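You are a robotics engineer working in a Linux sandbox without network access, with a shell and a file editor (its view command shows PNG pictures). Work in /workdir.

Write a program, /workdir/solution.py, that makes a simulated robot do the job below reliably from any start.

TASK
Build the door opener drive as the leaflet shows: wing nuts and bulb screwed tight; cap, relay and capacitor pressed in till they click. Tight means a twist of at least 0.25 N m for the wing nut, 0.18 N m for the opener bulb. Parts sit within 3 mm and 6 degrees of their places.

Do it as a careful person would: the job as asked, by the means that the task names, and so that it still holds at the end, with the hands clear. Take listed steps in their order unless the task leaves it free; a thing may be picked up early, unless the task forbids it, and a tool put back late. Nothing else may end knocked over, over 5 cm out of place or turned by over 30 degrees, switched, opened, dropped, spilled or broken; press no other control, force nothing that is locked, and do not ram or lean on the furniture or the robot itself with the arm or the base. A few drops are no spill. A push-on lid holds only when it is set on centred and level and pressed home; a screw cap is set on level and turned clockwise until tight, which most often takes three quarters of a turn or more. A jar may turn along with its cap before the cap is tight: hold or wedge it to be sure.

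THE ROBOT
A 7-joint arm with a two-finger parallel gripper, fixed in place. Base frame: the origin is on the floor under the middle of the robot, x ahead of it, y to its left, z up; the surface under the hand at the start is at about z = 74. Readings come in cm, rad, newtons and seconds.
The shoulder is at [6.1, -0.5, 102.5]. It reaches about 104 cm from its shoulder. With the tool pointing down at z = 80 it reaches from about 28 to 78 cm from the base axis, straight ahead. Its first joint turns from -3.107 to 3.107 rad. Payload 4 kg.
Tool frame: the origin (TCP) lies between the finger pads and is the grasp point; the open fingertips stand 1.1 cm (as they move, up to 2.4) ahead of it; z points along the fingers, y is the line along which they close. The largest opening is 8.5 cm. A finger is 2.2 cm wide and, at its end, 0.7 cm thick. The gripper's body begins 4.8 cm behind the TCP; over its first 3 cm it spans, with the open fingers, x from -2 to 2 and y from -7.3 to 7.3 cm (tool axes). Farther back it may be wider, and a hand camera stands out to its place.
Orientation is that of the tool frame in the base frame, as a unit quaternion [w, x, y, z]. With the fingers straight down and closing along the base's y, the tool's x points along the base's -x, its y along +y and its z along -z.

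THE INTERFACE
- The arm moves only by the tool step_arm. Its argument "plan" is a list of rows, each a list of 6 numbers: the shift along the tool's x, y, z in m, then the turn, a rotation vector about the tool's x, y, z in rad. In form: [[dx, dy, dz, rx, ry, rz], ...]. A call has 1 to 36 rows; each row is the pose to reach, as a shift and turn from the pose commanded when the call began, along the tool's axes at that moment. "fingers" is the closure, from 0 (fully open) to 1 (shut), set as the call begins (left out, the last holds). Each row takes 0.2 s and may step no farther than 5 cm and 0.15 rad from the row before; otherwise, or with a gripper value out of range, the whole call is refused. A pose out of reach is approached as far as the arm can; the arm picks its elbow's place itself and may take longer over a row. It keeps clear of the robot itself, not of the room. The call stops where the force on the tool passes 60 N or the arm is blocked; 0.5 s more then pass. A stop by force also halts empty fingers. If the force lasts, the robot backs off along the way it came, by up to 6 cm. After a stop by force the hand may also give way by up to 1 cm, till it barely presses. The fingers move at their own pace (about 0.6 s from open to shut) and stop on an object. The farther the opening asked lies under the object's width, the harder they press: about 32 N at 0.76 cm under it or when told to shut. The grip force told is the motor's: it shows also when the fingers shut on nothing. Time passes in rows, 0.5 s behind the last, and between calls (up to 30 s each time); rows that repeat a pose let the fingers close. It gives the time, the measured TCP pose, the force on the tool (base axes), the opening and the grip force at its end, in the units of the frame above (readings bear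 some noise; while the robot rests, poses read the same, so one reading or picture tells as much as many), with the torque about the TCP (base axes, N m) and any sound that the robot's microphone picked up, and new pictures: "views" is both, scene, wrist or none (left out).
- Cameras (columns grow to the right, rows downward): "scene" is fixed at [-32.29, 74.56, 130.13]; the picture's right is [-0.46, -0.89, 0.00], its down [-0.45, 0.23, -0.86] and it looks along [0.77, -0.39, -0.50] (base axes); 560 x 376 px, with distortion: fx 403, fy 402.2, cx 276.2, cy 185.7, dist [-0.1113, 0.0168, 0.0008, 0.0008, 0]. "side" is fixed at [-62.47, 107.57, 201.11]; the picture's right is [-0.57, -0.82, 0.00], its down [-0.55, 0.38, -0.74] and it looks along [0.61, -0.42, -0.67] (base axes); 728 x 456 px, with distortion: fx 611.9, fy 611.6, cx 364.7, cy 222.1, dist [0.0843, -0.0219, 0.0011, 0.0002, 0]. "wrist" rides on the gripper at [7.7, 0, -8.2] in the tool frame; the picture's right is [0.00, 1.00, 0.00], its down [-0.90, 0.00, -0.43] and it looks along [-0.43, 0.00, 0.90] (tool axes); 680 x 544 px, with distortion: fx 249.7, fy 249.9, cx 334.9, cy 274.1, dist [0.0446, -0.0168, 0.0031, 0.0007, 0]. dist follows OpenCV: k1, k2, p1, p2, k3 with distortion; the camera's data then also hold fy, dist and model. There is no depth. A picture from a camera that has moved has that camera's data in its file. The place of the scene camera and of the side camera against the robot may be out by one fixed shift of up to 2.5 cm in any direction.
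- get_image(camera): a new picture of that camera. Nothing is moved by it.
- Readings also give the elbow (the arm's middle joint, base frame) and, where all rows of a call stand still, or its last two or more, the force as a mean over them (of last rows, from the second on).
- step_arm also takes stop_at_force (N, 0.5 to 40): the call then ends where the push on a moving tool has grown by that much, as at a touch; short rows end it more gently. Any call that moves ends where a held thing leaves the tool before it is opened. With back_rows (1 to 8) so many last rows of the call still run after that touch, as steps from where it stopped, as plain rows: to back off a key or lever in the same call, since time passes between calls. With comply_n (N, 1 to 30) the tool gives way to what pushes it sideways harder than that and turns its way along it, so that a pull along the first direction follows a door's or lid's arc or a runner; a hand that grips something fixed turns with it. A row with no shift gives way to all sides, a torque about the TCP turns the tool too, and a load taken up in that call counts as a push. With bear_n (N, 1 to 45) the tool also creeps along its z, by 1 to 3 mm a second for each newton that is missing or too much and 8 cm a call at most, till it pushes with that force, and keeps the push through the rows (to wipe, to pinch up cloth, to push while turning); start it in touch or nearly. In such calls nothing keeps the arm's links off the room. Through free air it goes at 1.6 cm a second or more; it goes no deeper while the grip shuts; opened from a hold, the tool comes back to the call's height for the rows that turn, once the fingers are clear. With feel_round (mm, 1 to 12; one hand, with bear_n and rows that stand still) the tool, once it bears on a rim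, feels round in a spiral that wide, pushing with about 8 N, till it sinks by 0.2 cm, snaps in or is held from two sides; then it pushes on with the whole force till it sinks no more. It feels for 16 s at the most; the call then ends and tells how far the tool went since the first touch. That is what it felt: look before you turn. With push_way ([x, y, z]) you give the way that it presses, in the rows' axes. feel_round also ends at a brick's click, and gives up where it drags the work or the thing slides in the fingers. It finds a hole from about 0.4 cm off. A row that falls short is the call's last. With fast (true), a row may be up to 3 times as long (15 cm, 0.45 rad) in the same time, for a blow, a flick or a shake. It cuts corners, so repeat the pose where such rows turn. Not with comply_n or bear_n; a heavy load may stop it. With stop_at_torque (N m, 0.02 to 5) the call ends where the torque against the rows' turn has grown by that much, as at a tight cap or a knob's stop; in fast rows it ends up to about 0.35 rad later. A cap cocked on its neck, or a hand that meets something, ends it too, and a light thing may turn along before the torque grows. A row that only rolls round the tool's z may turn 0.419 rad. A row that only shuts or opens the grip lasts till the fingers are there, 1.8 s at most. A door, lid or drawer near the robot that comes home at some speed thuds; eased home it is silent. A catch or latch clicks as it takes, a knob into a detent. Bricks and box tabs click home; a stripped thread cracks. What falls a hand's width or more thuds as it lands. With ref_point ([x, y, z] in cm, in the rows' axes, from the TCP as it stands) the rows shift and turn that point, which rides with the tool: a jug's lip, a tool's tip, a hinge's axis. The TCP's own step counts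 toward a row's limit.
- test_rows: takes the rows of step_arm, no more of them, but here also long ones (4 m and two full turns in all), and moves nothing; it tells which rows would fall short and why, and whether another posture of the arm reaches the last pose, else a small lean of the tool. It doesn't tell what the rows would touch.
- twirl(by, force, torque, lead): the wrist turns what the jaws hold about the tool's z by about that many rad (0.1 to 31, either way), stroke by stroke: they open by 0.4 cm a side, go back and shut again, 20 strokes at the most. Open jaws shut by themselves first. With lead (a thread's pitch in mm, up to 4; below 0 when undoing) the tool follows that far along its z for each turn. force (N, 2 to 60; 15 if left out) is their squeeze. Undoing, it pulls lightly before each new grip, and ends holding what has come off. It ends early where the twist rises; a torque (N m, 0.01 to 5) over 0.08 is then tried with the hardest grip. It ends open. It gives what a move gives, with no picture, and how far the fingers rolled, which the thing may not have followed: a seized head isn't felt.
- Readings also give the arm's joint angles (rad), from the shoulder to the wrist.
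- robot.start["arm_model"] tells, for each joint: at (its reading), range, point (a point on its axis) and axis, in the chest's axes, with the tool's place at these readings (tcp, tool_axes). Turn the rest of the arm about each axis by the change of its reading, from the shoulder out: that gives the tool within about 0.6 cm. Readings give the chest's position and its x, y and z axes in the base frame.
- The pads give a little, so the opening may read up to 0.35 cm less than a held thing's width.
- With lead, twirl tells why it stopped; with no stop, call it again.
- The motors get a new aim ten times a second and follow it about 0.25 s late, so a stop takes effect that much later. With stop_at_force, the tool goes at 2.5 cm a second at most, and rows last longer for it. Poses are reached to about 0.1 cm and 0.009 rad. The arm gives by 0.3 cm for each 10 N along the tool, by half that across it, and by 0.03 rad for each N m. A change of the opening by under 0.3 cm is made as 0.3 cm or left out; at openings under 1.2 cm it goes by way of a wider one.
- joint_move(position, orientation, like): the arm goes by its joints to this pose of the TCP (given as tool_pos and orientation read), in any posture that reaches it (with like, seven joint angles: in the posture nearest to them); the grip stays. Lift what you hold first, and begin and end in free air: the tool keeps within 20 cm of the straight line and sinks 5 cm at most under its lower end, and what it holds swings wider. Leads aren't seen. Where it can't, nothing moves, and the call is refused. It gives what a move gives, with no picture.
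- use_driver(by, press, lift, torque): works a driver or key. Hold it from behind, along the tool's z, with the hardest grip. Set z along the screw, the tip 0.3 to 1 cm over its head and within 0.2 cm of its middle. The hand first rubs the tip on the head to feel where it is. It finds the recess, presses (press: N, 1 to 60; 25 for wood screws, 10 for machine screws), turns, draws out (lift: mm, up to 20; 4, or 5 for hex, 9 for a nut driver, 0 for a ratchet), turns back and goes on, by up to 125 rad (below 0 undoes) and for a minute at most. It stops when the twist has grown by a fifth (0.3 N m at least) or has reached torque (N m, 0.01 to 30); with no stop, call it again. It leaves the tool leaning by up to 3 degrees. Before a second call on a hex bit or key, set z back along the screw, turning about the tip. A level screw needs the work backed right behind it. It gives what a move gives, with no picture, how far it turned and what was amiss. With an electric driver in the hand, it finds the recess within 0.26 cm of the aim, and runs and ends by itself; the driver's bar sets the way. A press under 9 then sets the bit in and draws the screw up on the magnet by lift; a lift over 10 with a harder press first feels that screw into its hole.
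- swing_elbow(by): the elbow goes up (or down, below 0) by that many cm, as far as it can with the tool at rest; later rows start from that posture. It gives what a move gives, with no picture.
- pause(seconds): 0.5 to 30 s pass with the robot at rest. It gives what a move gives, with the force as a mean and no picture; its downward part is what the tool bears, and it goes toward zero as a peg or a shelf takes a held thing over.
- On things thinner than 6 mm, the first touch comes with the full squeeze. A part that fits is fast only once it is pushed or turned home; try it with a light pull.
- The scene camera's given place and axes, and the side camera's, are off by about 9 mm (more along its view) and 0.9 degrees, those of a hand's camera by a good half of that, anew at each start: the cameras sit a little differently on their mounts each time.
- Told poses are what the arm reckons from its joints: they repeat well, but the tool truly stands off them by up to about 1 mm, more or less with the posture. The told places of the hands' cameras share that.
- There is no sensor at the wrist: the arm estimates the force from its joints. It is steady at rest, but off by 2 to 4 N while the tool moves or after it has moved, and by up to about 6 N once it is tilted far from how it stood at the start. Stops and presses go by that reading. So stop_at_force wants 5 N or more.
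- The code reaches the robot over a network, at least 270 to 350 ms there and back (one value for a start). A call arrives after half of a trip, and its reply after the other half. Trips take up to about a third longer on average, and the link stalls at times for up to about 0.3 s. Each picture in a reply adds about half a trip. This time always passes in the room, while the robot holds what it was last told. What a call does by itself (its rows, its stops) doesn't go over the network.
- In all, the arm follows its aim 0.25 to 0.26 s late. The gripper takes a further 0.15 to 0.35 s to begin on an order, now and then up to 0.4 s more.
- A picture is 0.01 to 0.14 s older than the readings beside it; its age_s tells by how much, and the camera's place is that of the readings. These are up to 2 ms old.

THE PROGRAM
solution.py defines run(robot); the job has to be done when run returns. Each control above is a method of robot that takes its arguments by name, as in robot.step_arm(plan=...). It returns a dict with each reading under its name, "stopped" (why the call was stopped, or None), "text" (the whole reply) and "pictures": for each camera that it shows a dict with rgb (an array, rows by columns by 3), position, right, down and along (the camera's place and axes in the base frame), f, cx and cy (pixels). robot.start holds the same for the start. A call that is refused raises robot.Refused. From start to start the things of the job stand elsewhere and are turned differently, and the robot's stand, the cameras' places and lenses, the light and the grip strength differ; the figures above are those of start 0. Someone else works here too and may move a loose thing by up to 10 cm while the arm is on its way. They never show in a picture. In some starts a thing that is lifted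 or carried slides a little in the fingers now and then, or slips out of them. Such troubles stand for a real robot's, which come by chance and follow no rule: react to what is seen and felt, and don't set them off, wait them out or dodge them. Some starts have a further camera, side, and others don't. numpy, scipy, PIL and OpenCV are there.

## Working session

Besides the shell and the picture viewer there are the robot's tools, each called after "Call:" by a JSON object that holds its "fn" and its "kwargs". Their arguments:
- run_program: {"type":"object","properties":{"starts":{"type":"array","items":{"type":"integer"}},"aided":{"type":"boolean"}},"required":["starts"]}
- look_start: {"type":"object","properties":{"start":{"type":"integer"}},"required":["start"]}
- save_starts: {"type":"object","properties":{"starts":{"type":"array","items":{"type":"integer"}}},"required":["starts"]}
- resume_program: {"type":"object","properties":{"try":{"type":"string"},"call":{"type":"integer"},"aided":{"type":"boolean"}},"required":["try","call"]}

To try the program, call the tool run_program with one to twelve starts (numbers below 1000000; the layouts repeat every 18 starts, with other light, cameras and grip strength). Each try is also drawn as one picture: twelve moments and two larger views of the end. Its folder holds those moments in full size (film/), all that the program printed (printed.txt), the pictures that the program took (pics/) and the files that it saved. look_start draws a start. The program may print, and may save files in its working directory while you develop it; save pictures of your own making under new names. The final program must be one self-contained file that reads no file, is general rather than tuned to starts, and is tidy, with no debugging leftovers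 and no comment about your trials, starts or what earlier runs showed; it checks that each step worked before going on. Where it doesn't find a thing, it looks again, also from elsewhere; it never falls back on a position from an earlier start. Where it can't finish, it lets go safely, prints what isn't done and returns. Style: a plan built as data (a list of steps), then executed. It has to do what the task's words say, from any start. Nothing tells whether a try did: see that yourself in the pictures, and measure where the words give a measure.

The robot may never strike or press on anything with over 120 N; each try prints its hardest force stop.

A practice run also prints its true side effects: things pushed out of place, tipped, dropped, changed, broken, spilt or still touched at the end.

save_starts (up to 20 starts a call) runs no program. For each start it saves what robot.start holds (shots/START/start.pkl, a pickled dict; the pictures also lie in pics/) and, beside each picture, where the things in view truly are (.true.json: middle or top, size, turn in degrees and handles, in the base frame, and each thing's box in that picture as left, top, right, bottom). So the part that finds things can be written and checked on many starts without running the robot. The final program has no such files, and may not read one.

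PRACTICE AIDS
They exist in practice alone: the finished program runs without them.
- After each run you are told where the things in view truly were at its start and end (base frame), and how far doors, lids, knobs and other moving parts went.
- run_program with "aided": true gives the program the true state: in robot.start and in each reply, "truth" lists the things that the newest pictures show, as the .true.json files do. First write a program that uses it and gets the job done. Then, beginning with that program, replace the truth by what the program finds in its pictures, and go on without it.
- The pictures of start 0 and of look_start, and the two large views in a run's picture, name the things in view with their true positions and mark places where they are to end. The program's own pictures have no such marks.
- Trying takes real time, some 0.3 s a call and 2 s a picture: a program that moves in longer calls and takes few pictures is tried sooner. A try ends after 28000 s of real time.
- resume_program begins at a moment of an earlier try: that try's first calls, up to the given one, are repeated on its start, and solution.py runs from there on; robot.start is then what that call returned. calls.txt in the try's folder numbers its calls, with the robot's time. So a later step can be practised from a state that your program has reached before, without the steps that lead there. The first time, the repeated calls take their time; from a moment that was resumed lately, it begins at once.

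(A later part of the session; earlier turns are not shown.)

```bash
cd /workdir && cat src/a_geometry.py src/b_hand.py src/c_shape.py
```

```text
"""Builds the door opener drive in the order of its leaflet.

The wrist camera is calibrated on the chassis, and every thing is found by matching a model of its
shape and colours to the pictures. PLAN lists the steps; each one is carried out, checked by sight
and by feel, and tried again where the check fails.

Lengths are in cm, angles in rad, and poses are 4 x 4 matrices in the robot's base frame.
"""
import itertools
import re
from contextlib import suppress
from dataclasses import dataclass, replace
from functools import cache, cached_property
from math import cos, pi, radians, sin
from operator import itemgetter

import cv2
import numpy as np
from numpy.linalg import inv, norm
from scipy.spatial import cKDTree
from scipy.spatial.transform import Rotation

TABLE_HEIGHT = 74.0
UP = np.array([0.0, 0.0, 1.0])
first = itemgetter(0)


class Setback(Exception):
    """A move or a check did not work out; the step may be tried again."""


# ---------------------------------------------------------------------------------------- geometry

def unit(vectors):
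    return vectors / np.maximum(norm(vectors, axis=-1, keepdims=True), 1e-12)


def wrap(angle, period=2 * pi):
    return (angle + period / 2) % period - period / 2


def pose(at=(0, 0, 0), turn=(0, 0, 0)):
    """The pose with the given origin and rotation vector."""
    result = np.eye(4)
    result[:3, :3] = cv2.Rodrigues(np.array(turn, float))[0]
    result[:3, 3] = at
    return result


def shift(x=0.0, y=0.0, z=0.0):
    return pose((x, y, z))


def about_x(angle):
    return pose(turn=(angle, 0, 0))


def about_y(angle):
    return pose(turn=(0, angle, 0))


def about_z(angle):
    return pose(turn=(0, 0, angle))


def frame(at, z_axis, y_hint):
    """The pose at a point whose z is given and whose y lies as near to the hint as it can."""
    z_axis = unit(np.array(z_axis, float))
    x_axis = unit(np.cross(y_hint, z_axis))
    result = np.eye(4)
    result[:3] = np.column_stack([x_axis, np.cross(z_axis, x_axis), z_axis, at])
    return result


def moved(place, points):
    return np.asarray(points, float) @ place[:3, :3].T + place[:3, 3]


def turn_of(place):
    return Rotation.from_matrix(place[:3, :3]).as_rotvec()


def yaw_of(place):
    return np.arctan2(place[1, 0], place[0, 0])


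def tilt_of(place):
    return np.arccos(np.clip(place[2, 2], -1, 1))


def heading(angle):
    return np.array([cos(angle), sin(angle), 0.0])


def distance(one, other):
    return norm(one[:3, 3] - other[:3, 3])


def spun_like(place, other, folds=0):
    """The pose spun about its z, freely or by whole folds of a turn, to come nearest to the other."""
    change = inv(place) @ other
    angle = np.arctan2(change[1, 0] - change[0, 1], change[0, 0] + change[1, 1])
    return place @ about_z(angle - wrap(angle, 2 * pi / folds) if folds else angle)


def circle(count):
    return np.arange(count) * 2 * pi / count


# ------------------------------------------------------------------------- the arm's and hand's build

SHOULDER = np.array([6.0, 0.0, 102.5])
UPPER_ARM, FOREARM, HAND_LENGTH = 42.08, 31.43, 30.95
LOWEST_JOINTS = np.array([-2.6, -2.15, -3.0, 0.3, -3.0, -2.0, -3.0])
HIGHEST_JOINTS = np.array([1.7, 2.15, 3.0, 2.48, 3.0, 2.0, 3.0])
SWIVELS = np.array([0.0, -0.4, 0.4, -0.8, 0.8, -1.2, 1.2])
FULL_OPENING = 8.5


def spins(axis, angles):
    """Rotation matrices about the y (1) or z (2) axis, one for each angle."""
    one, other = (axis + 1) % 3, (axis + 2) % 3
    result = np.zeros((len(angles), 3, 3))
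    result[:, axis, axis] = 1
    result[:, one, one] = result[:, other, other] = np.cos(angles)
    result[:, other, one] = np.sin(angles)
    result[:, one, other] = -np.sin(angles)
    return result


def tool_poses(joints):
    """The tool's pose for each row of joint angles."""
    q = np.atleast_2d(joints).T
    upper = spins(2, q[0]) @ spins(1, q[1])
    fore = upper @ spins(2, -q[2]) @ spins(1, q[3])
    hand = fore @ spins(2, -q[4]) @ spins(1, q[5]) @ spins(2, pi - q[6])
    result = np.tile(np.eye(4), (len(hand), 1, 1))
    result[:, :3, :3] = hand
    result[:, :3, 3] = (SHOULDER + UPPER_ARM * upper[:, :, 2] + FOREARM * fore[:, :, 2]
                        + HAND_LENGTH * hand[:, :, 2])
    return result


def wrist_of(tool):
    return tool[:3, 3] - HAND_LENGTH * tool[:3, 2] - SHOULDER


def postures(tool, swivels=SWIVELS):
    """The sets of joint angles that reach a pose: several elbow swivels, both wrist flips."""
    wrist = wrist_of(tool)
    bend = (wrist @ wrist - UPPER_ARM ** 2 - FOREARM ** 2) / (2 * UPPER_ARM * FOREARM)
    if abs(bend) > 1:
        return np.zeros((0, 7))
    q3 = np.array(swivels, float)
    q4 = np.full_like(q3, np.arccos(bend))
    ahead, aside = FOREARM * np.sin(q4) * np.cos(q3), -FOREARM * np.sin(q4) * np.sin(q3)
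    along = UPPER_ARM + FOREARM * bend
    span = np.hypot(ahead, along)
    dip = np.arccos(np.clip(wrist[2] / span, -1, 1))
    q2 = dip - np.arctan2(ahead, along)
    q1 = np.arctan2(wrist[1], wrist[0]) - np.arctan2(aside, span * np.sin(dip))
    fore = spins(2, q1) @ spins(1, q2) @ spins(2, -q3) @ spins(1, q4)
    rest = fore.transpose(0, 2, 1) @ tool[:3, :3]
    q5 = -np.arctan2(rest[:, 1, 2], rest[:, 0, 2])
    q6 = np.arccos(np.clip(rest[:, 2, 2], -1, 1))
    q7 = pi - np.arctan2(rest[:, 2, 1], -rest[:, 2, 0])
    found = wrap(np.vstack([np.column_stack([q1, q2, q3, q4, q5, q6, q7]),
                            np.column_stack([q1, q2, q3, q4, q5 + pi, -q6, q7 + pi])]))
    return found[((found > LOWEST_JOINTS) & (found < HIGHEST_JOINTS)).all(axis=1)]


def strain(joints):
    """How awkward each posture is: elbow swung out, wrist flipped or straight, joints near their ends."""
    q = np.atleast_2d(joints)
    spare = np.minimum(q - LOWEST_JOINTS, HIGHEST_JOINTS - q)
    return (0.8 * abs(q[:, 2]) + 0.3 * abs(q[:, 4]) + 4 * np.maximum(0.3 - spare, 0).sum(axis=1)
            + 3 * np.maximum(0.35 - abs(q[:, 5]), 0))


def within_reach(tool, reach=70.5):
    """The pose, drawn in level toward the shoulder if the arm would not reach it."""
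    wrist = wrist_of(tool)
    allowed = np.sqrt(max(reach ** 2 - wrist[2] ** 2, 0))
    return shift(*-unit(wrist[:2]) * max(norm(wrist[:2]) - allowed, 0)) @ tool


def fingertip(opening):
    """How far the fingertips stand ahead of the TCP."""
    return np.sqrt(5.6 ** 2 - (opening / 2 - 0.6) ** 2) - 3.147


def hand_boxes(opening):
    """Boxes (low corner, high corner) round the hand in the tool frame; the first six are fingers."""
    tip, half = fingertip(opening), opening / 2
    boxes = []
    for wide, thick, back, front in ((1.1, 0.75, 2.0, 0.0), (1.1, 1.45, 4.0, 2.0), (1.6, 3.1, 5.9, 4.0)):
        boxes.append([(-wide, half, tip - back), (wide, half + thick, tip - front)])
        boxes.append([(-wide, -half - thick, tip - back), (wide, -half, tip - front)])
    links = max(6.4, half + 3.1)
    boxes += [[(-2.0, 1.0, -4.8), (2.0, links, tip - 5.9)], [(-2.0, -links, -4.8), (2.0, -1.0, tip - 5.9)],
              [(-2.0, -links, -9.5), (2.0, links, -4.8)],
              [(-5.4, -3.3, -35.0), (5.4, 3.3, -8.0)], [(-3.3, -5.4, -35.0), (3.3, 5.4, -8.0)],
              [(5.0, -2.5, -12.0), (10.2, 2.5, -6.6)], [(0.0, -4.7, -21.0), (8.5, 4.7, -14.0)]]
    return np.array(boxes)


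def corners(boxes):
    picks = np.array(list(itertools.product((0, 1), repeat=3)))
    return boxes[:, picks, np.arange(3)]


def box_gaps(boxes, points):
    """For each box, its distance from the nearest point; below zero where a point is inside."""
    if not len(points):
        return np.full(len(boxes), np.inf)
    beyond = abs(points.T[None] - boxes.mean(axis=1)[:, :, None]) - np.diff(boxes, axis=1)[:, 0, :, None] / 2
    outside = np.sqrt((np.maximum(beyond, 0) ** 2).sum(axis=1))
    return (outside + np.minimum(beyond.max(axis=1), 0)).min(axis=1)


# ------------------------------------------------------------------------------------------ shapes

# The look of each material when it faces up, against the table's: brightness, warmth (red over blue)
# and greenness on a log scale, and the spread of each.
COLOURS = {
    "table": (0.0, -0.06, 0.01, 0.27, 0.17, 0.04),
    "wood": (0.25, 0.1, 0.075, 0.27, 0.13, 0.03),
    "bronze": (0.15, 0.58, 0.18, 0.35, 0.22, 0.06),
    "steel": (0.45, -0.45, 0.0, 0.45, 0.16, 0.05),
    "grey": (0.1, -0.55, 0.0, 0.35, 0.15, 0.05),
    "white": (0.8, -0.4, 0.02, 0.3, 0.13, 0.05),
    "paper": (0.65, -0.37, 0.01, 0.45, 0.13, 0.05),
    "black": (-0.42, -0.38, -0.02, 0.35, 0.2, 0.06),
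    "hole": (-0.7, 0.0, 0.0, 0.6, 0.6, 0.12),
    "red": (0.0, 0.56, -0.38, 0.35, 0.3, 0.12),
    "yellow": (0.35, 0.7, 0.38, 0.35, 0.3, 0.1),
    "green": (-0.05, -0.75, 0.42, 0.35, 0.25, 0.14),
    "blue": (0.1, -1.28, -0.12, 0.35, 0.27, 0.08),
}
ALIKE = {"bronze": ["wood"], "yellow": ["wood"], "white": ["paper", "steel"], "steel": ["paper", "white", "grey"]}
SHADE = 0.7  # how much darker a face looks when it stands upright

# How much brighter than the table the uncoloured materials look when they face up.
TONES = {"white": 1.2, "steel": 0.7, "grey": 0.5, "black": -0.6, "hole": -0.61}


@dataclass
class Loft:
    """A skin over a stack of rings, with one material for each band between two rings."""
    rings: np.ndarray
    materials: list
    crisp: bool = True  # whether its edges are exact enough to be looked for in pictures

    def at(self, place):
        return replace(self, rings=moved(place, self.rings))


def lathe(materials, profile, sides=24, crisp=True):
    """A turned body. The profile lists (radius, height); a radius may be given for each side."""
    angles = circle(sides)
    rings = [np.column_stack([radius * np.cos(angles), radius * np.sin(angles), np.full(sides, z)])
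             for radius, z in profile]
    names = materials.split()
    return Loft(np.array(rings), names * (len(rings) - 1) if len(names) == 1 else names, crisp)


def hexagon(across, sides=24):
    """Radii that make a lathe's ring a hexagon with a flat toward y."""
    return across / 2 / np.cos(wrap(circle(sides) - pi / 2, pi / 3))


def prism(material, outline, low, high, crisp=True):
    """An upright prism over a counter-clockwise outline."""
    outline = np.array(outline, float)
    middle = np.tile(outline.mean(axis=0), (len(outline), 1))
    rings = [np.column_stack([ring, np.full(len(ring), z)])
             for ring, z in ((middle, low), (outline, low), (outline, high), (middle, high))]
    return Loft(np.array(rings), [material] * 3, crisp)


def block(material, x, y, z, crisp=True):
    """A box over the given ranges of x, y and z."""
    return prism(material, [(x[0], y[0]), (x[1], y[0]), (x[1], y[1]), (x[0], y[1])], *z, crisp)


def rounded(length, width, radius, steps=4):
    """The outline of a rectangle with round corners."""
    return [(sx * (length / 2 - radius) + radius * cos(angle), sy * (width / 2 - radius) + radius * sin(angle))
            for quarter, (sx, sy) in enumerate(((1, 1), (-1, 1), (-1, -1), (1, -1)))
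            for angle in (quarter + np.linspace(0, 1, steps)) * pi / 2]


def wall(material, outline_at, profile):
    """A wall round a floor plan; the profile lists (inset, height)."""
    rings = [[(x, y, z) for x, y in outline_at(inset)] for inset, z in profile]
    return Loft(np.array(rings), [material] * (len(rings) - 1))


def patch(materials, outline, x, y, z):
    """A label or a hole's mouth on a top face; the materials are the face's and the patch's."""
    rings = [[(x + size * u, y + size * v, z + 0.01) for u, v in outline] for size in (1.02, 1, 0)]
    return Loft(np.array(rings), materials.split())


def disc(radius):
    return [(radius * cos(angle), radius * sin(angle)) for angle in circle(20)]


class Shape:
    """A thing's surface, sampled into points on its faces and on its edges."""

    def __init__(self, *lofts, spacing=0.35):
        faces, edges, triangles, paints = [], [], [], []
        for loft in lofts:
            rings, names = loft.rings, np.array(loft.materials)
            after = np.roll(rings, -1, axis=1)
            quads = np.stack([rings[:-1], after[:-1], after[1:], rings[1:]], axis=2)
            normals = unit(np.cross(quads[:, :, 2] - quads[:, :, 0], quads[:, :, 3] - quads[:, :, 1]))
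            triangles += [quads[:, :, picks].reshape(-1, 3, 3) for picks in ([0, 1, 2], [0, 2, 3])]
            paints += [np.repeat(names, quads.shape[1])] * 2
            for band, side in np.ndindex(quads.shape[:2]):
                points, area = self.spread(quads[band, side], spacing)
                faces += [(point, normals[band, side], share, names[band]) for point, share in zip(points, area)]
            if loft.crisp:
                edges += self.edges_of(rings, normals, names, spacing)
        self.points, self.normals, self.areas, materials = map(np.array, zip(*faces))
        self.colours = np.array([COLOURS[name] for name in materials], np.float32)
        self.edges = [np.array(column) for column in zip(*edges)]
        if edges:
            self.edges[3] = np.vectorize(TONES.get, otypes=[float])(self.edges[3], np.nan)
        triangles = np.vstack(triangles)
        proper = norm(np.cross(*(triangles[:, 1:] - triangles[:, :1]).swapaxes(0, 1)), axis=1) > 1e-9
        self.triangles, self.paints = triangles[proper], np.concatenate(paints)[proper]
        self.vertices = np.unique(self.triangles.reshape(-1, 3).round(3), axis=0)
        self.box = np.array([[self.vertices.min(axis=0), self.vertices.max(axis=0)]])
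        self.middle = self.box[0].mean(axis=0)
        self.radius = norm(self.vertices - self.middle, axis=1).max()
        cloud = np.vstack([self.vertices, *self.edges[:1], self.points])
        self.cloud = cloud[np.unique((cloud / spacing).round(), axis=0, return_index=True)[1]]

    @staticmethod
    def spread(quad, spacing):
        """Points spread evenly over a face, and the area that each stands for."""
        a, b, c, d = quad
        counts = [int(max(norm(p), norm(q)) / spacing / 1.3) + 1 for p, q in ((b - a, c - d), (d - a, c - b))]
        u, v = (grid.reshape(-1, 1) for grid in np.meshgrid(*((np.arange(n) + 0.5) / n for n in counts)))
        area = norm(np.cross((b - a) * (1 - v) + (c - d) * v, (d - a) * (1 - u) + (c - b) * u), axis=1)
        return (a + (b - a) * u) * (1 - v) + (d + (c - d) * u) * v, area / len(u)

    @staticmethod
    def edges_of(rings, normals, names, spacing):
        """Points on edges: place, run, the normals and materials to the left and right, and if it is a crease."""
        found = []
        for band, side in np.ndindex(normals.shape[:2]):
            neighbours = [(rings[band + 1, side], (band, side - 1), (band, side))]
            if band:
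                neighbours.append((rings[band, (side + 1) % rings.shape[1]], (band, side), (band - 1, side)))
            for end, left, right in neighbours:
                run, flatness = end - rings[band, side], normals[left] @ normals[right]
                border = names[left[0]] != names[right[0]]
                if norm(run) > 0.03 and (border or flatness < 0.9999):
                    count = int(norm(run) / spacing) + 1
                    found += [(end - run * (k + 0.5) / count, run / count, (normals[left], normals[right]),
                               (names[left[0]], names[right[0]]), border or flatness < 0.7) for k in range(count)]
        return found

    def hides(self, eye, points):
        """Which points lie behind this shape as seen from the eye (all in the shape's frame)."""
        rays, centre = points - eye, self.middle - eye
        hidden = norm(np.cross(unit(rays), centre), axis=1) < self.radius
        if hidden.any():
            a, b, c = (self.triangles - eye).swapaxes(0, 1)
            sides = np.stack([np.cross(b, c), np.cross(c, a), np.cross(a, b)])
            volume = (sides[0] * a).sum(axis=1)
            facing = volume < -1e-9
            near = rays[hidden].astype(np.float32)
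            u, v, w = (sides[:, facing] / volume[facing, None]).astype(np.float32) @ near.T
            hidden[hidden] = ((u > 0) & (v > 0) & (w > 0) & (u + v + w > 1 + 0.08 / norm(near, axis=1))).any(axis=0)
        return hidden


BOSS, STUDS = (-1.5, -1.8), ((-7.3, -1.8), (4.3, -1.8))
LAMP_SOCKET, CAPACITOR_CLIP, RELAY_SOCKET, GUIDES = (11.8, 4.5), (11.4, -5.2), (-12.2, -5.8), (0.0, 7.0)
ALONG_X = about_y(pi / 2)
WING = prism("steel", [(0.7, 0.3), (0.95, 0.3), (1.88, 1.15), (1.88, 1.68), (1.65, 1.96), (1.26, 1.96), (0.7, 1.03)],
             -0.19, 0.19).at(about_x(pi / 2))
TIP = lathe("steel", [(0.42, 10.6), (0.42, 11.78), (0.32, 11.9), (0, 11.9)], 12)
BORE = [(0, -0.01), (hexagon(1.16), -0.01), (0.75, -0.01)]
TEETH = [(radius * cos(tooth + side), radius * sin(tooth + side)) for tooth in circle(9)
         for radius, side in ((1.42, -0.24), (2.05, -0.03), (2.05, 0.03), (1.42, 0.24))]

SHAPES = {
    "chassis": Shape(
        wall("grey", lambda inset: rounded(33.0 - 2 * inset, 19.0 - 2 * inset, 0.83 - inset),
             [(0, 0), (0, 1.54), (0.28, 1.54), (0.28, 0.4)]),
        lathe("grey", [(1.67, 0.4), (1.67, 1.95), (1.03, 1.95), (1.03, 0.4)]).at(shift(*BOSS)),
        lathe("white white hole", [(1.9, 0.4), (1.9, 3.3), (1.33, 3.3), (1.33, 0.4)]).at(shift(*LAMP_SOCKET)),
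        lathe("black", [(2.04, 0.4), (2.04, 2.4), (0, 2.4)]).at(shift(*CAPACITOR_CLIP)),
        block("black", (-1.72, 1.72), (-1.72, 1.72), (0.4, 1.6)).at(shift(*RELAY_SOCKET)),
        *(lathe("steel", [(0.64, 0.4), (0.64, 7.8), (0.37, 7.8), (0.37, 9.3), (0, 9.3)], 12).at(shift(*stud))
          for stud in STUDS),
        *(block("black", (x - 0.47, x + 0.47), (6.42, 7.58), (0.4, 4.1)) for x in (-4.5, 4.5)),
        *(patch("grey white", rounded(3.03, 0.96, 0, 1), x, y, 0.4) for x, y in ((11.8, 1.7), (11.4, -2.2), (-12.2, -3.1))),
        patch("black white", rounded(2.03, 4.63, 0, 1), -12.37, 2.25, 7.1),
        block("grey", (2.44, 2.98), (1.35, 3.3), (0.4, 4.85)),
        block("black", (-14.0, -10.8), (-0.9, 5.4), (0.4, 7.1), crisp=False),
        lathe("hole", [(0, -16.0), (2.45, -16.0), (2.45, -8.8), (0, -8.8)], 12, False).at(shift(0, 2.25, 4.0) @ ALONG_X),
        lathe("hole", [(0.4, -8.8), (0.4, -4.3), (0.95, -4.3), (0.95, 1.3), (0.4, 1.3), (0.4, 2.4)], 8,
              False).at(shift(0, 2.25, 4.0) @ ALONG_X), spacing=0.6),
    "jig": Shape(block("wood", (-5.05, 9.45), (-2.2, 2.2), (0, 0.6)), block("wood", (-9.45, -5.05), (-2.2, 2.2), (0, 2.5)),
                 patch("wood hole", disc(1.35), -7.25, 0, 2.5),
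                 *(block("wood", (x - 0.5, x + 0.5), (-0.6, 0.6), (0.6, 3.6)) for x in (-1.05, 7.95)), spacing=0.55),
    "stand": Shape(block("wood", (-2.5, 2.5), (-2.5, 2.5), (0, 4.5)), patch("wood hole", disc(0.75), 0, 0, 4.5),
                   spacing=0.55),
    "rest": Shape(*(block("wood", (x - 0.5, x + 0.5), (-2.6, 2.6), (0, 0.9)) for x in (-3.4, 3.4)),
                  block("wood", (-2.9, 2.9), (-0.5, 0.5), (0, 0.4)), spacing=0.55),
    "floor": Shape(block("grey", (-16.2, 16.2), (-9.2, 9.2), (0, 0.4), crisp=False), spacing=0.7),
    "table": Shape(block("table", (-70, 70), (0, 75), (-0.05, 0)), spacing=3),
    "leaflet": Shape(block("paper", (-21.3, 21.3), (0, 31.6), (-0.1, 0)).at(about_x(radians(57))),
                     prism("paper", [(0, 0), (0, 19.5), (-26.2, 17.3)], -21.5, 21.5, False).at(ALONG_X), spacing=1.2),
    "bearing": Shape(lathe("bronze bronze bronze bronze bronze hole", [
        (0.7, 0), (0.98, 0), (0.98, 1.22), (1.37, 1.22), (1.37, 2.05), (0.7, 2.05), (0.7, 0)])),
    "shaft": Shape(lathe("steel", [(0, 0), (0.5, 0), (0.61, 0.12), (0.61, 2.45), (0.5, 2.45)], 12),
                   lathe("steel", [(hexagon(1.1, 12), 2.45), (hexagon(1.1, 12), 10.6), (0, 10.6)], 12), TIP),
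    "shoulder": Shape(lathe("steel", [(hexagon(1.1, 12), 10.55), (hexagon(1.1, 12), 10.6), (0, 10.6)], 12),
                      replace(TIP, crisp=False), spacing=0.1),
    "gear": Shape(lathe("white", [(0.6, 0), (3.1, 0), (3.1, 1.95), (1.2, 1.95)], crisp=False),
                  lathe("white white hole", [(1.28, 1.95), (1.28, 3.13), (hexagon(1.16), 3.13), (hexagon(1.16), 0)]),
                  lathe("hole white", BORE), spacing=0.4),
    "spacer": Shape(lathe("black black black hole", [(0.7, 0), (1.1, 0), (1.1, 1.14), (0.7, 1.14), (0.7, 0)])),
    "bridge": Shape(prism("steel", rounded(14.54, 3.56, 0.78), 0, 0.72),
                    *(patch("steel hole", disc(radius), x, 0, 0.72) for radius, x in ((1.04, 0), (0.45, -5.8), (0.45, 5.8))),
                    spacing=0.5),
    "nut": Shape(lathe("steel steel steel hole", [(0.42, 0), (0.85, 0), (0.89, 0.87), (0.42, 0.87), (0.42, 0)], 16),
                 WING, WING.at(about_z(pi)), spacing=0.28),
    "sprocket": Shape(prism("black", TEETH, 0, 0.45), lathe("hole black", BORE),
                      lathe("black black hole", [(1.19, 0.45), (1.19, 1.57), (hexagon(1.18), 1.57), (hexagon(1.18), 0.45)])),
    "cap": Shape(lathe("hole red red red red", [(0.45, 1.1), (0.45, 0), (0.88, 0), (0.88, 1.38), (0.72, 1.55), (0, 1.55)]), spacing=0.3),
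    "board": Shape(block("green", (-4.49, 4.49), (-0.08, 0.08), (0, 5.78)),
                   block("white", (-2.99, 2.99), (-0.53, 0.53), (5.6, 6.97)),
                   block("black", (-3.6, -1.4), (-1.35, -0.08), (1.2, 3.3)),
                   block("black", (-0.4, 2.1), (-0.3, -0.08), (3.5, 4.6), crisp=False),
                   block("red", (1.4, 3.3), (-0.98, -0.08), (0.9, 2.2)), spacing=0.45),
    "bulb": Shape(lathe("grey " * 3 + "white " * 8, [
        (0, 0), (0.75, 0), (1.28, 0.2), (1.3, 2.4), (1.5, 3.33), (2.09, 4.93), (2.24, 5.63), (2.3, 6.33),
        (2.15, 7.03), (1.72, 7.73), (0.9, 8.27), (0, 8.4)]), spacing=0.45),
    "capacitor": Shape(lathe("steel steel yellow steel white black", [
        (0, 0), (1.69, 0), (1.69, 3.0), (1.69, 5.37), (1.69, 6.2), (1.48, 6.2), (0, 6.2)]), spacing=0.4),
    "relay": Shape(block("blue", (-1.38, 1.38), (-1.38, 1.38), (0, 2.95))),
}
```

```bash
cd /workdir && cat src/cc_kinds.py src/d_view.py
```

```text
# ------------------------------------------------------------------------------- the kinds of things

# How far a first guess may be off, as shifts along and turns about x, y and z.
FLAT = (1, 1, 0, 0, 0, 0.2)  # for a thing that stands on the table
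SLID = (1, 1, 0, 0, 0, 0.02)  # for one whose turn is known better than its place
LEVEL = (1, 1, 0.5, 0.01, 0.01, 0.2)  # for one that stands on something else
LOOSE = (1, 1, 0.5, 0.15, 0.15, 0.2)  # for one that may lean on something
FREE = (1, 1, 1, 0.2, 0.2, 0.2)  # for one that may lie any way
UNSURE = (1, 1, 1, 0.02, 0.02, 0.2)  # for one that is seen before the camera is calibrated
STANDING = (0.15, 0.15, 0.05, 0.02, 0.02, 0)  # for one that stands in a hole, about its foot
SEATED = (0.05, 0.05, 0.1, 0.02, 0.02, 0.1)  # for one that has been set in
IN_HAND = (0.15, 0.03, 0.1, 0.01, 0.03, 0.02)  # for one in the fingers, in the tool's axes
BALL_IN_HAND = (0.15, 0.03, 0.1, 0.04, 0.04, 0.04)  # for one that the fingers do not set straight


def tipped(*degrees):
    """For each tilt about a thing's x, the direction in the thing that then points up."""
    return tuple((0.0, sin(radians(tilt)), cos(radians(tilt))) for tilt in degrees)


@dataclass(frozen=True)
class Grip:
    """A place on a thing's z axis where the pads may hold it."""
    width: float
    height: float
    depth: float  # how far the fingertips should pass that place
    sides: int = 24  # the number of directions in which the jaws may close there
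    turned: tuple = (0, 0, 0)  # takes the thing's y to the first of them
    slide: float = 0.7  # how far the pads' middles may be off the place
    play: float = 0.35  # by how much the jaws may close farther than the width


@dataclass
class Kind:
    """How a kind of thing is found and held."""
    material: str  # the colour that gives it away
    size: float  # of a blob of that colour
    height: float  # of that blob
    rests: tuple  # the directions in it that may point up, the usual one first
    grips: tuple = ()  # those to fit it with
    other_grips: tuple = ()  # those that only serve to move it about
    folds: int = 0  # how many ways it fits in a turn about its z; 0 if it is round
    yaws: int = 24  # how many ways of facing are tried in a full turn
    spread: tuple = FLAT
    least: float = 0.5  # the least merit of a match that is believed
    clarity: float = 0.45  # how much of its outline a close view usually shows
    rights: tuple = (0, 17)  # tilts, in degrees, from which it falls back onto its foot
    steady: int = 4  # how many of its rests are steady enough to put it down in

    @property
    def look_alikes(self):
        """The materials that may be taken for its own."""
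        return [self.material, "hole", *ALIKE.get(self.material, [])]

    def facings(self, up):
        """The turns about the vertical that look different."""
        if abs(up[2]) < 0.999:
            return circle(self.yaws)
        return circle(self.yaws)[:self.yaws // self.folds if self.folds else 1]


KEYED = ("gear", "sprocket")  # these sit on the shaft's hexagon
LIKE_ENDED = ("spacer", "bridge", "relay")  # these look the same upside down
ACROSS, ENDWISE = (0, 0, pi / 2), (pi / 2, 0, 0)

KINDS = {
    "jig": Kind("wood", 7, 0.8, tipped(0), folds=1, yaws=48),
    "stand": Kind("wood", 5, 4.5, tipped(0), folds=4),
    "shaft": Kind("steel", 3, 1.0, tipped(90, 0), (Grip(1.14, 9.6, 1.1, 6), Grip(1.25, 8.0, 0.35, 6, ACROSS)),
                  (Grip(1.25, 6.0, 0.25, 36),), folds=6, yaws=48, clarity=0.5, rights=(), steady=1),
    "bridge": Kind("steel", 5, 1.3, tipped(0), (Grip(3.56, 0.4, 0.75, 2),), folds=2, yaws=48, spread=LEVEL, least=0.6,
                   clarity=0.7),
    "board": Kind("green", 7, 1.5, ((-0.088, 0.992, -0.092), *tipped(-84, 65, 0)),
                  (Grip(6.05, 6.55, 0.4, 2, ACROSS, 1.05),), (Grip(6.97, 3.485, 0.4, 2, ENDWISE),),
                  folds=1, spread=LOOSE, least=0.62, clarity=0.7, rights=(), steady=2),
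    "gear": Kind("white", 6, 2.0, tipped(0, 90, 180), (Grip(2.58, 2.75, 0.55),), (Grip(6.3, 1.0, 0.7),),
                 folds=6, yaws=36, clarity=0.5),
    "bulb": Kind("white", 4.5, 2.6, tipped(80), (Grip(4.5, 6.1, 1.1),), (Grip(4.5, 6.1, 1.1, 2, (0.4, 0, 0)),),
                 clarity=0.7, rights=()),
    "capacitor": Kind("yellow", 3, 2.6, tipped(90, 0, 180), (Grip(3.4, 4.5, 1.1),), (Grip(6.2, 3.1, 0.9, 2, ENDWISE),),
                      clarity=0.65, rights=(0,)),
    "relay": Kind("blue", 3, 2.4, tipped(0, 90), (Grip(2.78, 2.1, 0.8, 4),), (Grip(2.78, 1.5, 0.8, 4),), folds=4,
                  clarity=0.65),
    "cap": Kind("red", 2, 1.3, tipped(0, 90, 180), (Grip(1.76, 1.0, 0.55),), clarity=0.6),
    "bearing": Kind("bronze", 2.7, 1.8, tipped(0, 72, 90, 180), (Grip(2.72, 1.75, 0.36),),
                    (Grip(2.72, 1.6, 0.7), Grip(1.96, 0.5, 0.45)), clarity=0.68),
    "sprocket": Kind("black", 3.5, 0.8, tipped(0, 128, 180), (Grip(2.4, 1.2, 0.5),), (Grip(4.0, 0.25, 0.5),),
                     folds=3, yaws=36, least=0.44, rights=(0, 17, 34)),
    "spacer": Kind("black", 2.2, 1.0, tipped(0, 90), (Grip(2.2, 0.75, 0.53),), least=0.44, clarity=0.4,
                   rights=(0, 17, 34)),
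    "nut": Kind("steel", 2.2, 1.0, tipped(0, 90, 121, 180), (Grip(0.39, 1.55, 0.45, 2),),
                (Grip(3.76, 1.35, 0.6, 2, ACROSS), Grip(1.78, 0.45, 0.3, 2)), folds=2, clarity=0.4, rights=(0, 17, 34)),
}


# ---------------------------------------------------------------------------------------- pictures

@dataclass(eq=False)
class Thing:
    """A shape somewhere in the room."""
    kind: str
    place: np.ndarray
    views: tuple = ()  # those in which it was found
    inspected: bool = False  # whether it has been looked at closely from several sides

    @property
    def shape(self):
        return SHAPES[self.kind]

    @property
    def middle(self):
        return moved(self.place, self.shape.middle)

    @property
    def bottom(self):
        """The height of its lowest point."""
        return moved(self.place, self.shape.vertices)[:, 2].min()

    def lift_at(self, points):
        """For a level slab: its thickness at those of the points that are over it, else zero."""
        size = self.shape.box[0, 1]
        return size[2] * (abs(moved(inv(self.place), points)[..., :2]) < size[:2]).all(axis=-1)

    def carried(self, move):
        return replace(self, place=move @ self.place)

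    def turned(self, angle, axis=UP):
        """The thing turned about an axis through its middle."""
        return self.carried(pose(self.middle, angle * axis) @ shift(*-self.middle))


def hand_outline(opening):
    """The hand as its own camera sees it."""
    key = f"hand {opening:.1f}"
    if key not in SHAPES:
        half, tip = opening / 2, fingertip(opening)
        links = [[(-1.6, low, -9.0), (1.6, high, tip - 4.2)] for low, high in ((half, 9.0), (-9.0, -half))]
        boxes = [*hand_boxes(opening)[:6], *np.array(links), np.array([(-3.5, -6, -9.0), (3.5, 6, -6.0)])]
        SHAPES[key] = Shape(*(block("black", *box.T, crisp=False) for box in boxes), spacing=9)
    return key


class View:
    """One picture, with its camera's pose and what has been worked out from it."""

    def __init__(self, picture, mount=np.eye(4), hand=None):
        self.told = frame(picture["position"], picture["along"], picture["down"])
        self.camera = self.told @ mount
        self.focal = np.array([picture["f"], picture.get("fy", picture["f"])])
        self.centre = np.array([picture["cx"], picture["cy"]])
        self.bend = np.array(picture.get("dist", np.zeros(5)), float)
        self.image = cv2.GaussianBlur(np.asarray(picture["rgb"], np.float32), (0, 0), 0.7)
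        self.hand = hand
        red, green, blue = np.moveaxis(np.log(self.image + 8), -1, 0)
        self.colours = np.dstack([(red + green + blue) / 3, red - blue, green - (red + blue) / 2])

    @property
    def eye(self):
        return self.camera[:3, 3]

    def project(self, points):
        """Pixels of points; those far outside the lens's field come out far outside the picture."""
        x, y, z = np.moveaxis((points - self.eye) @ self.camera[:3, :3], -1, 0)
        z = np.maximum(z, 0.45 * np.hypot(x, y) + 1e-6)
        x, y = x / z, y / z
        k1, k2, p1, p2 = self.bend[:4]
        square = x * x + y * y
        scale = 1 + k1 * square + k2 * square ** 2
        return self.centre + self.focal * np.stack([x * scale + 2 * p1 * x * y + p2 * (square + 2 * x * x),
                                                    y * scale + 2 * p2 * x * y + p1 * (square + 2 * y * y)], -1)

    def sees(self, points, blockers=()):
        """Which points are in the picture and hidden neither by the hand nor by the given things."""
        pixels = self.project(points)
        seen = ((pixels > 4) & (pixels < np.array(self.image.shape[1::-1]) - 5)).all(axis=1)
        for thing in (*([self.hand] if self.hand else []), *blockers):
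            if seen.any():
                back = inv(thing.place)
                seen[seen] = ~thing.shape.hides(moved(back, self.eye), moved(back, points[seen]))
        return seen

    @staticmethod
    def sample(image, pixels):
        flat = pixels.reshape(-1, pixels.shape[-2], 2).astype(np.float32)
        values = cv2.remap(image, flat, None, cv2.INTER_LINEAR, borderMode=cv2.BORDER_REPLICATE)
        return values.reshape(pixels.shape[:-1] + image.shape[2:])

    def outline(self, thing, blockers=()):
        """The thing's visible edge points; for each its length and normal in the picture, and whether
        the picture should get brighter (1) or darker (-1) along that normal."""
        points, runs, normals, tones, crease = thing.shape.edges
        facing = np.einsum("nsk,nk->ns", normals, moved(inv(thing.place), self.eye) - points) > 0
        drawn = np.flatnonzero(facing.any(axis=1) & (crease | ~facing.all(axis=1)))
        drawn = drawn[self.sees(moved(thing.place, points[drawn]), (thing, *blockers))]
        spots = moved(thing.place, points[drawn])
        run = self.project(moved(thing.place, points[drawn] + runs[drawn])) - self.project(spots)
        lit = tones[drawn] + 0.7 * (np.maximum(normals[drawn] @ thing.place[2, :3], 0) - 1)
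        rise = np.diff(np.where(facing[drawn], lit, np.where(tones[drawn] == TONES["hole"], -0.6, 0)))[:, 0]
        return spots, norm(run, axis=1), unit(run)[:, ::-1] * (-1, 1), (rise > 0.45) * 1 - (rise < -0.45)

    def surface(self, thing, blockers=(), count=120):
        """Points spread evenly over the thing's picture, the colours to expect there, and its area in pixels."""
        shape = thing.shape
        sight = moved(inv(thing.place), self.eye) - shape.points
        areas = np.cumsum(np.maximum((shape.normals * sight).sum(axis=1), 0) * shape.areas / norm(sight, axis=1) ** 3)
        picks = np.searchsorted(areas, (np.arange(count) + 0.5) / count * areas[-1])
        picks = picks[self.sees(moved(thing.place, shape.points[picks]), (thing, *blockers))]
        colours = shape.colours[picks]
        colours[:, 0] += SHADE * (np.maximum(shape.normals[picks] @ thing.place[2, :3], 0) - 1)
        return moved(thing.place, shape.points[picks]), colours, areas[-1] * self.focal.prod() * len(picks) / count

    def changed(self, before, points, points_before):
        """Which pixels differ from an earlier view from the same place, which is laid over this one by some points."""
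        warp = cv2.findHomography(before.project(points_before), self.project(points))[0]
        old = cv2.warpPerspective(np.dstack([before.colours, before.cover([])]), warp, self.image.shape[1::-1])
        both, old = old[..., 3] > 0.99, old[..., :3].copy()
        old += np.median((self.colours - old)[both], axis=0)
        excess = self.colours - np.clip(self.colours, cv2.erode(old, np.ones((3, 3))), cv2.dilate(old, np.ones((3, 3))))
        return both & (norm(cv2.GaussianBlur(excess, (0, 0), 1) / (0.09, 0.1, 0.04), axis=2) > 1)

    def onto(self, slab):
        """Which pixels look onto the top of a level slab, were nothing in the way."""
        height, width = self.image.shape[:2]
        coarse = np.dstack(np.meshgrid(np.arange(3.5, width, 8), np.arange(3.5, height, 8)))
        rays = cv2.undistortPoints(((coarse - self.centre) / self.focal).reshape(-1, 1, 2), np.eye(3), self.bend)
        camera = inv(slab.place) @ self.camera
        rays = np.column_stack([rays[:, 0], np.ones(len(rays))]) @ camera[:3, :3].T
        spots = camera[:2, 3] + rays[:, :2] * camera[2, 3] / np.maximum(-rays[:, 2:], 1e-3)
        beyond = (abs(spots - slab.shape.middle[:2]) - np.ptp(slab.shape.vertices[:, :2], axis=0) / 2).max(axis=1)
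        return cv2.resize(np.clip(beyond, -4, 4).reshape(coarse.shape[:2]), (width, height)) < -0.2

    def cover(self, things, slab=None, materials=tuple(COLOURS)):
        """A picture that is 1 but for its border, the hand, the things' faces of some materials, and round a slab."""
        free = np.zeros(self.image.shape[:2], np.uint8)
        free[3:-3, 3:-3] = self.onto(slab)[3:-3, 3:-3] if slab else 1
        for thing in (*([self.hand] if self.hand else []), *things):
            triangles = thing.shape.triangles[np.isin(thing.shape.paints, materials) | (thing is self.hand)]
            for triangle in self.project(moved(thing.place, triangles)).round().astype(np.int32):
                cv2.fillConvexPoly(free, triangle, 0)
        return cv2.erode(free, np.ones((3, 3))).astype(np.float32)

    def edge_offsets(self, pixels, normals, signs, reach):
        """How far along its normal the nearest strong edge lies from each pixel, and how strong it is."""
        steps = np.arange(-round(2 * reach) - 2, round(2 * reach) + 3) / 2
        along = pixels[:, None] + normals[:, None] * steps[:, None]
        aside = normals[:, None, ::-1] * (-1, 1)
        profile = sum(self.sample(self.image, along + aside * k) for k in (-1, 0, 1)) / 3
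        change = profile[:, 2:] - profile[:, :-2]
        slope = norm(change, axis=2) * (change.sum(axis=2) * signs[:, None] >= 0)
        left, middle, right = slope[:, :-2], slope[:, 1:-1], slope[:, 2:]
        peaks = np.where((middle >= left) & (middle > right), middle, 0)
        best = (np.sqrt(peaks) * np.exp(-0.8 * (steps[2:-2] / reach) ** 2)).argmax(axis=1)
        left, middle, right, strength = (values[np.arange(len(best)), best] for values in (left, middle, right, peaks))
        return steps[2:-2][best] + 0.25 * (left - right) / np.minimum(left - 2 * middle + right, -1e-6), strength

    def pull(self, points, normals):
        """How each point's pixel moves along its normal per cm that the point moves."""
        base = self.project(points)
        return np.column_stack([((self.project(points + 0.01 * axis) - base) * normals).sum(axis=1) / 0.01
                                for axis in np.eye(3)])


def edge_equations(view, thing, blockers, reach):
    """Per visible edge point: its place, its pull, the offset of the pictured edge, and a weight."""
    points, lengths, normals, signs = view.outline(thing, blockers)
    if not len(points):
        return points, points, lengths, lengths
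    offsets, strength = view.edge_offsets(view.project(points), normals, signs, reach)
    weights = np.minimum(lengths / 5, 1) * strength ** 2 / (strength ** 2 + 8 ** 2)
    return points, view.pull(points, normals), offsets, weights


def twist_columns(axes, points, pulls):
    """How the offsets change with a small shift and turn along and about the given axes."""
    pulls = pulls @ axes[:3, :3]
    return np.hstack([pulls, np.cross(moved(inv(axes), points), pulls)])


def robust_step(columns, offsets, weights, spread, so_far, reach):
    """The change that best explains the offsets, heedless of outliers, given each unknown's spread."""
    scaled = columns * spread
    prior = np.divide(so_far, spread, out=np.zeros(len(spread)), where=spread > 0)
    step = np.zeros(len(spread))
    for scale in (reach, reach / 2, reach / 3, reach / 4):
        trust = weights / (1 + ((offsets - scaled @ step) / max(scale, 0.4)) ** 2) / max(scale, 0.6) ** 2
        step = np.linalg.solve(scaled.T * trust @ scaled + np.eye(len(step)), scaled.T * trust @ offsets - prior)
    return step * spread


def refine(thing, views, spread, axes=None, blockers=(), reaches=(4, 3, 2, 1.5)):
    """The thing moved so that its edges lie on the pictured ones.

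    The spread tells how far it may be expected to shift along and turn about the axes, which are
    the base frame's, through the thing's middle, unless others are given.
    """
    axes = shift(*thing.middle) if axes is None else axes
    start, total = thing.place, np.zeros(6)
    for reach in reaches:
        points, pulls, offsets, weights = map(np.concatenate, zip(
            *(edge_equations(view, thing, blockers, reach) for view in views)))
        total += robust_step(twist_columns(axes, points, pulls), offsets, weights, np.array(spread, float), total, reach)
        thing = replace(thing, place=axes @ pose(total[:3], total[3:]) @ inv(axes) @ start)
    return thing


def calibrate(chassis, views, reaches=(16, 12, 9, 6, 16, 12, 9, 6, 9, 6, 4, 3, 2, 1.5, 1.5, 1.5)):
    """Fits the chassis's pose and the wrist camera's seat on its mount together; returns both."""
    spread = np.array([3, 3, 0, 0, 0, 0.1, 0.5, 0.5, 0.7, 0.012, 0.012, 0.012])
    start, total = chassis.place, np.zeros(12)
    for reach in reaches:
        rows = []
        for view in views:
            points, pulls, offsets, weights = edge_equations(view, chassis, (), reach)
            rows.append((np.hstack([twist_columns(start, points, pulls), -twist_columns(view.camera, points, pulls)]),
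                         offsets, weights))
        total += robust_step(*map(np.concatenate, zip(*rows)), spread, total, reach)
        chassis, mount = replace(chassis, place=start @ pose(total[:3], total[3:6])), pose(total[6:9], total[9:])
        for view in views:
            view.camera = view.told @ mount
    return chassis, mount
```

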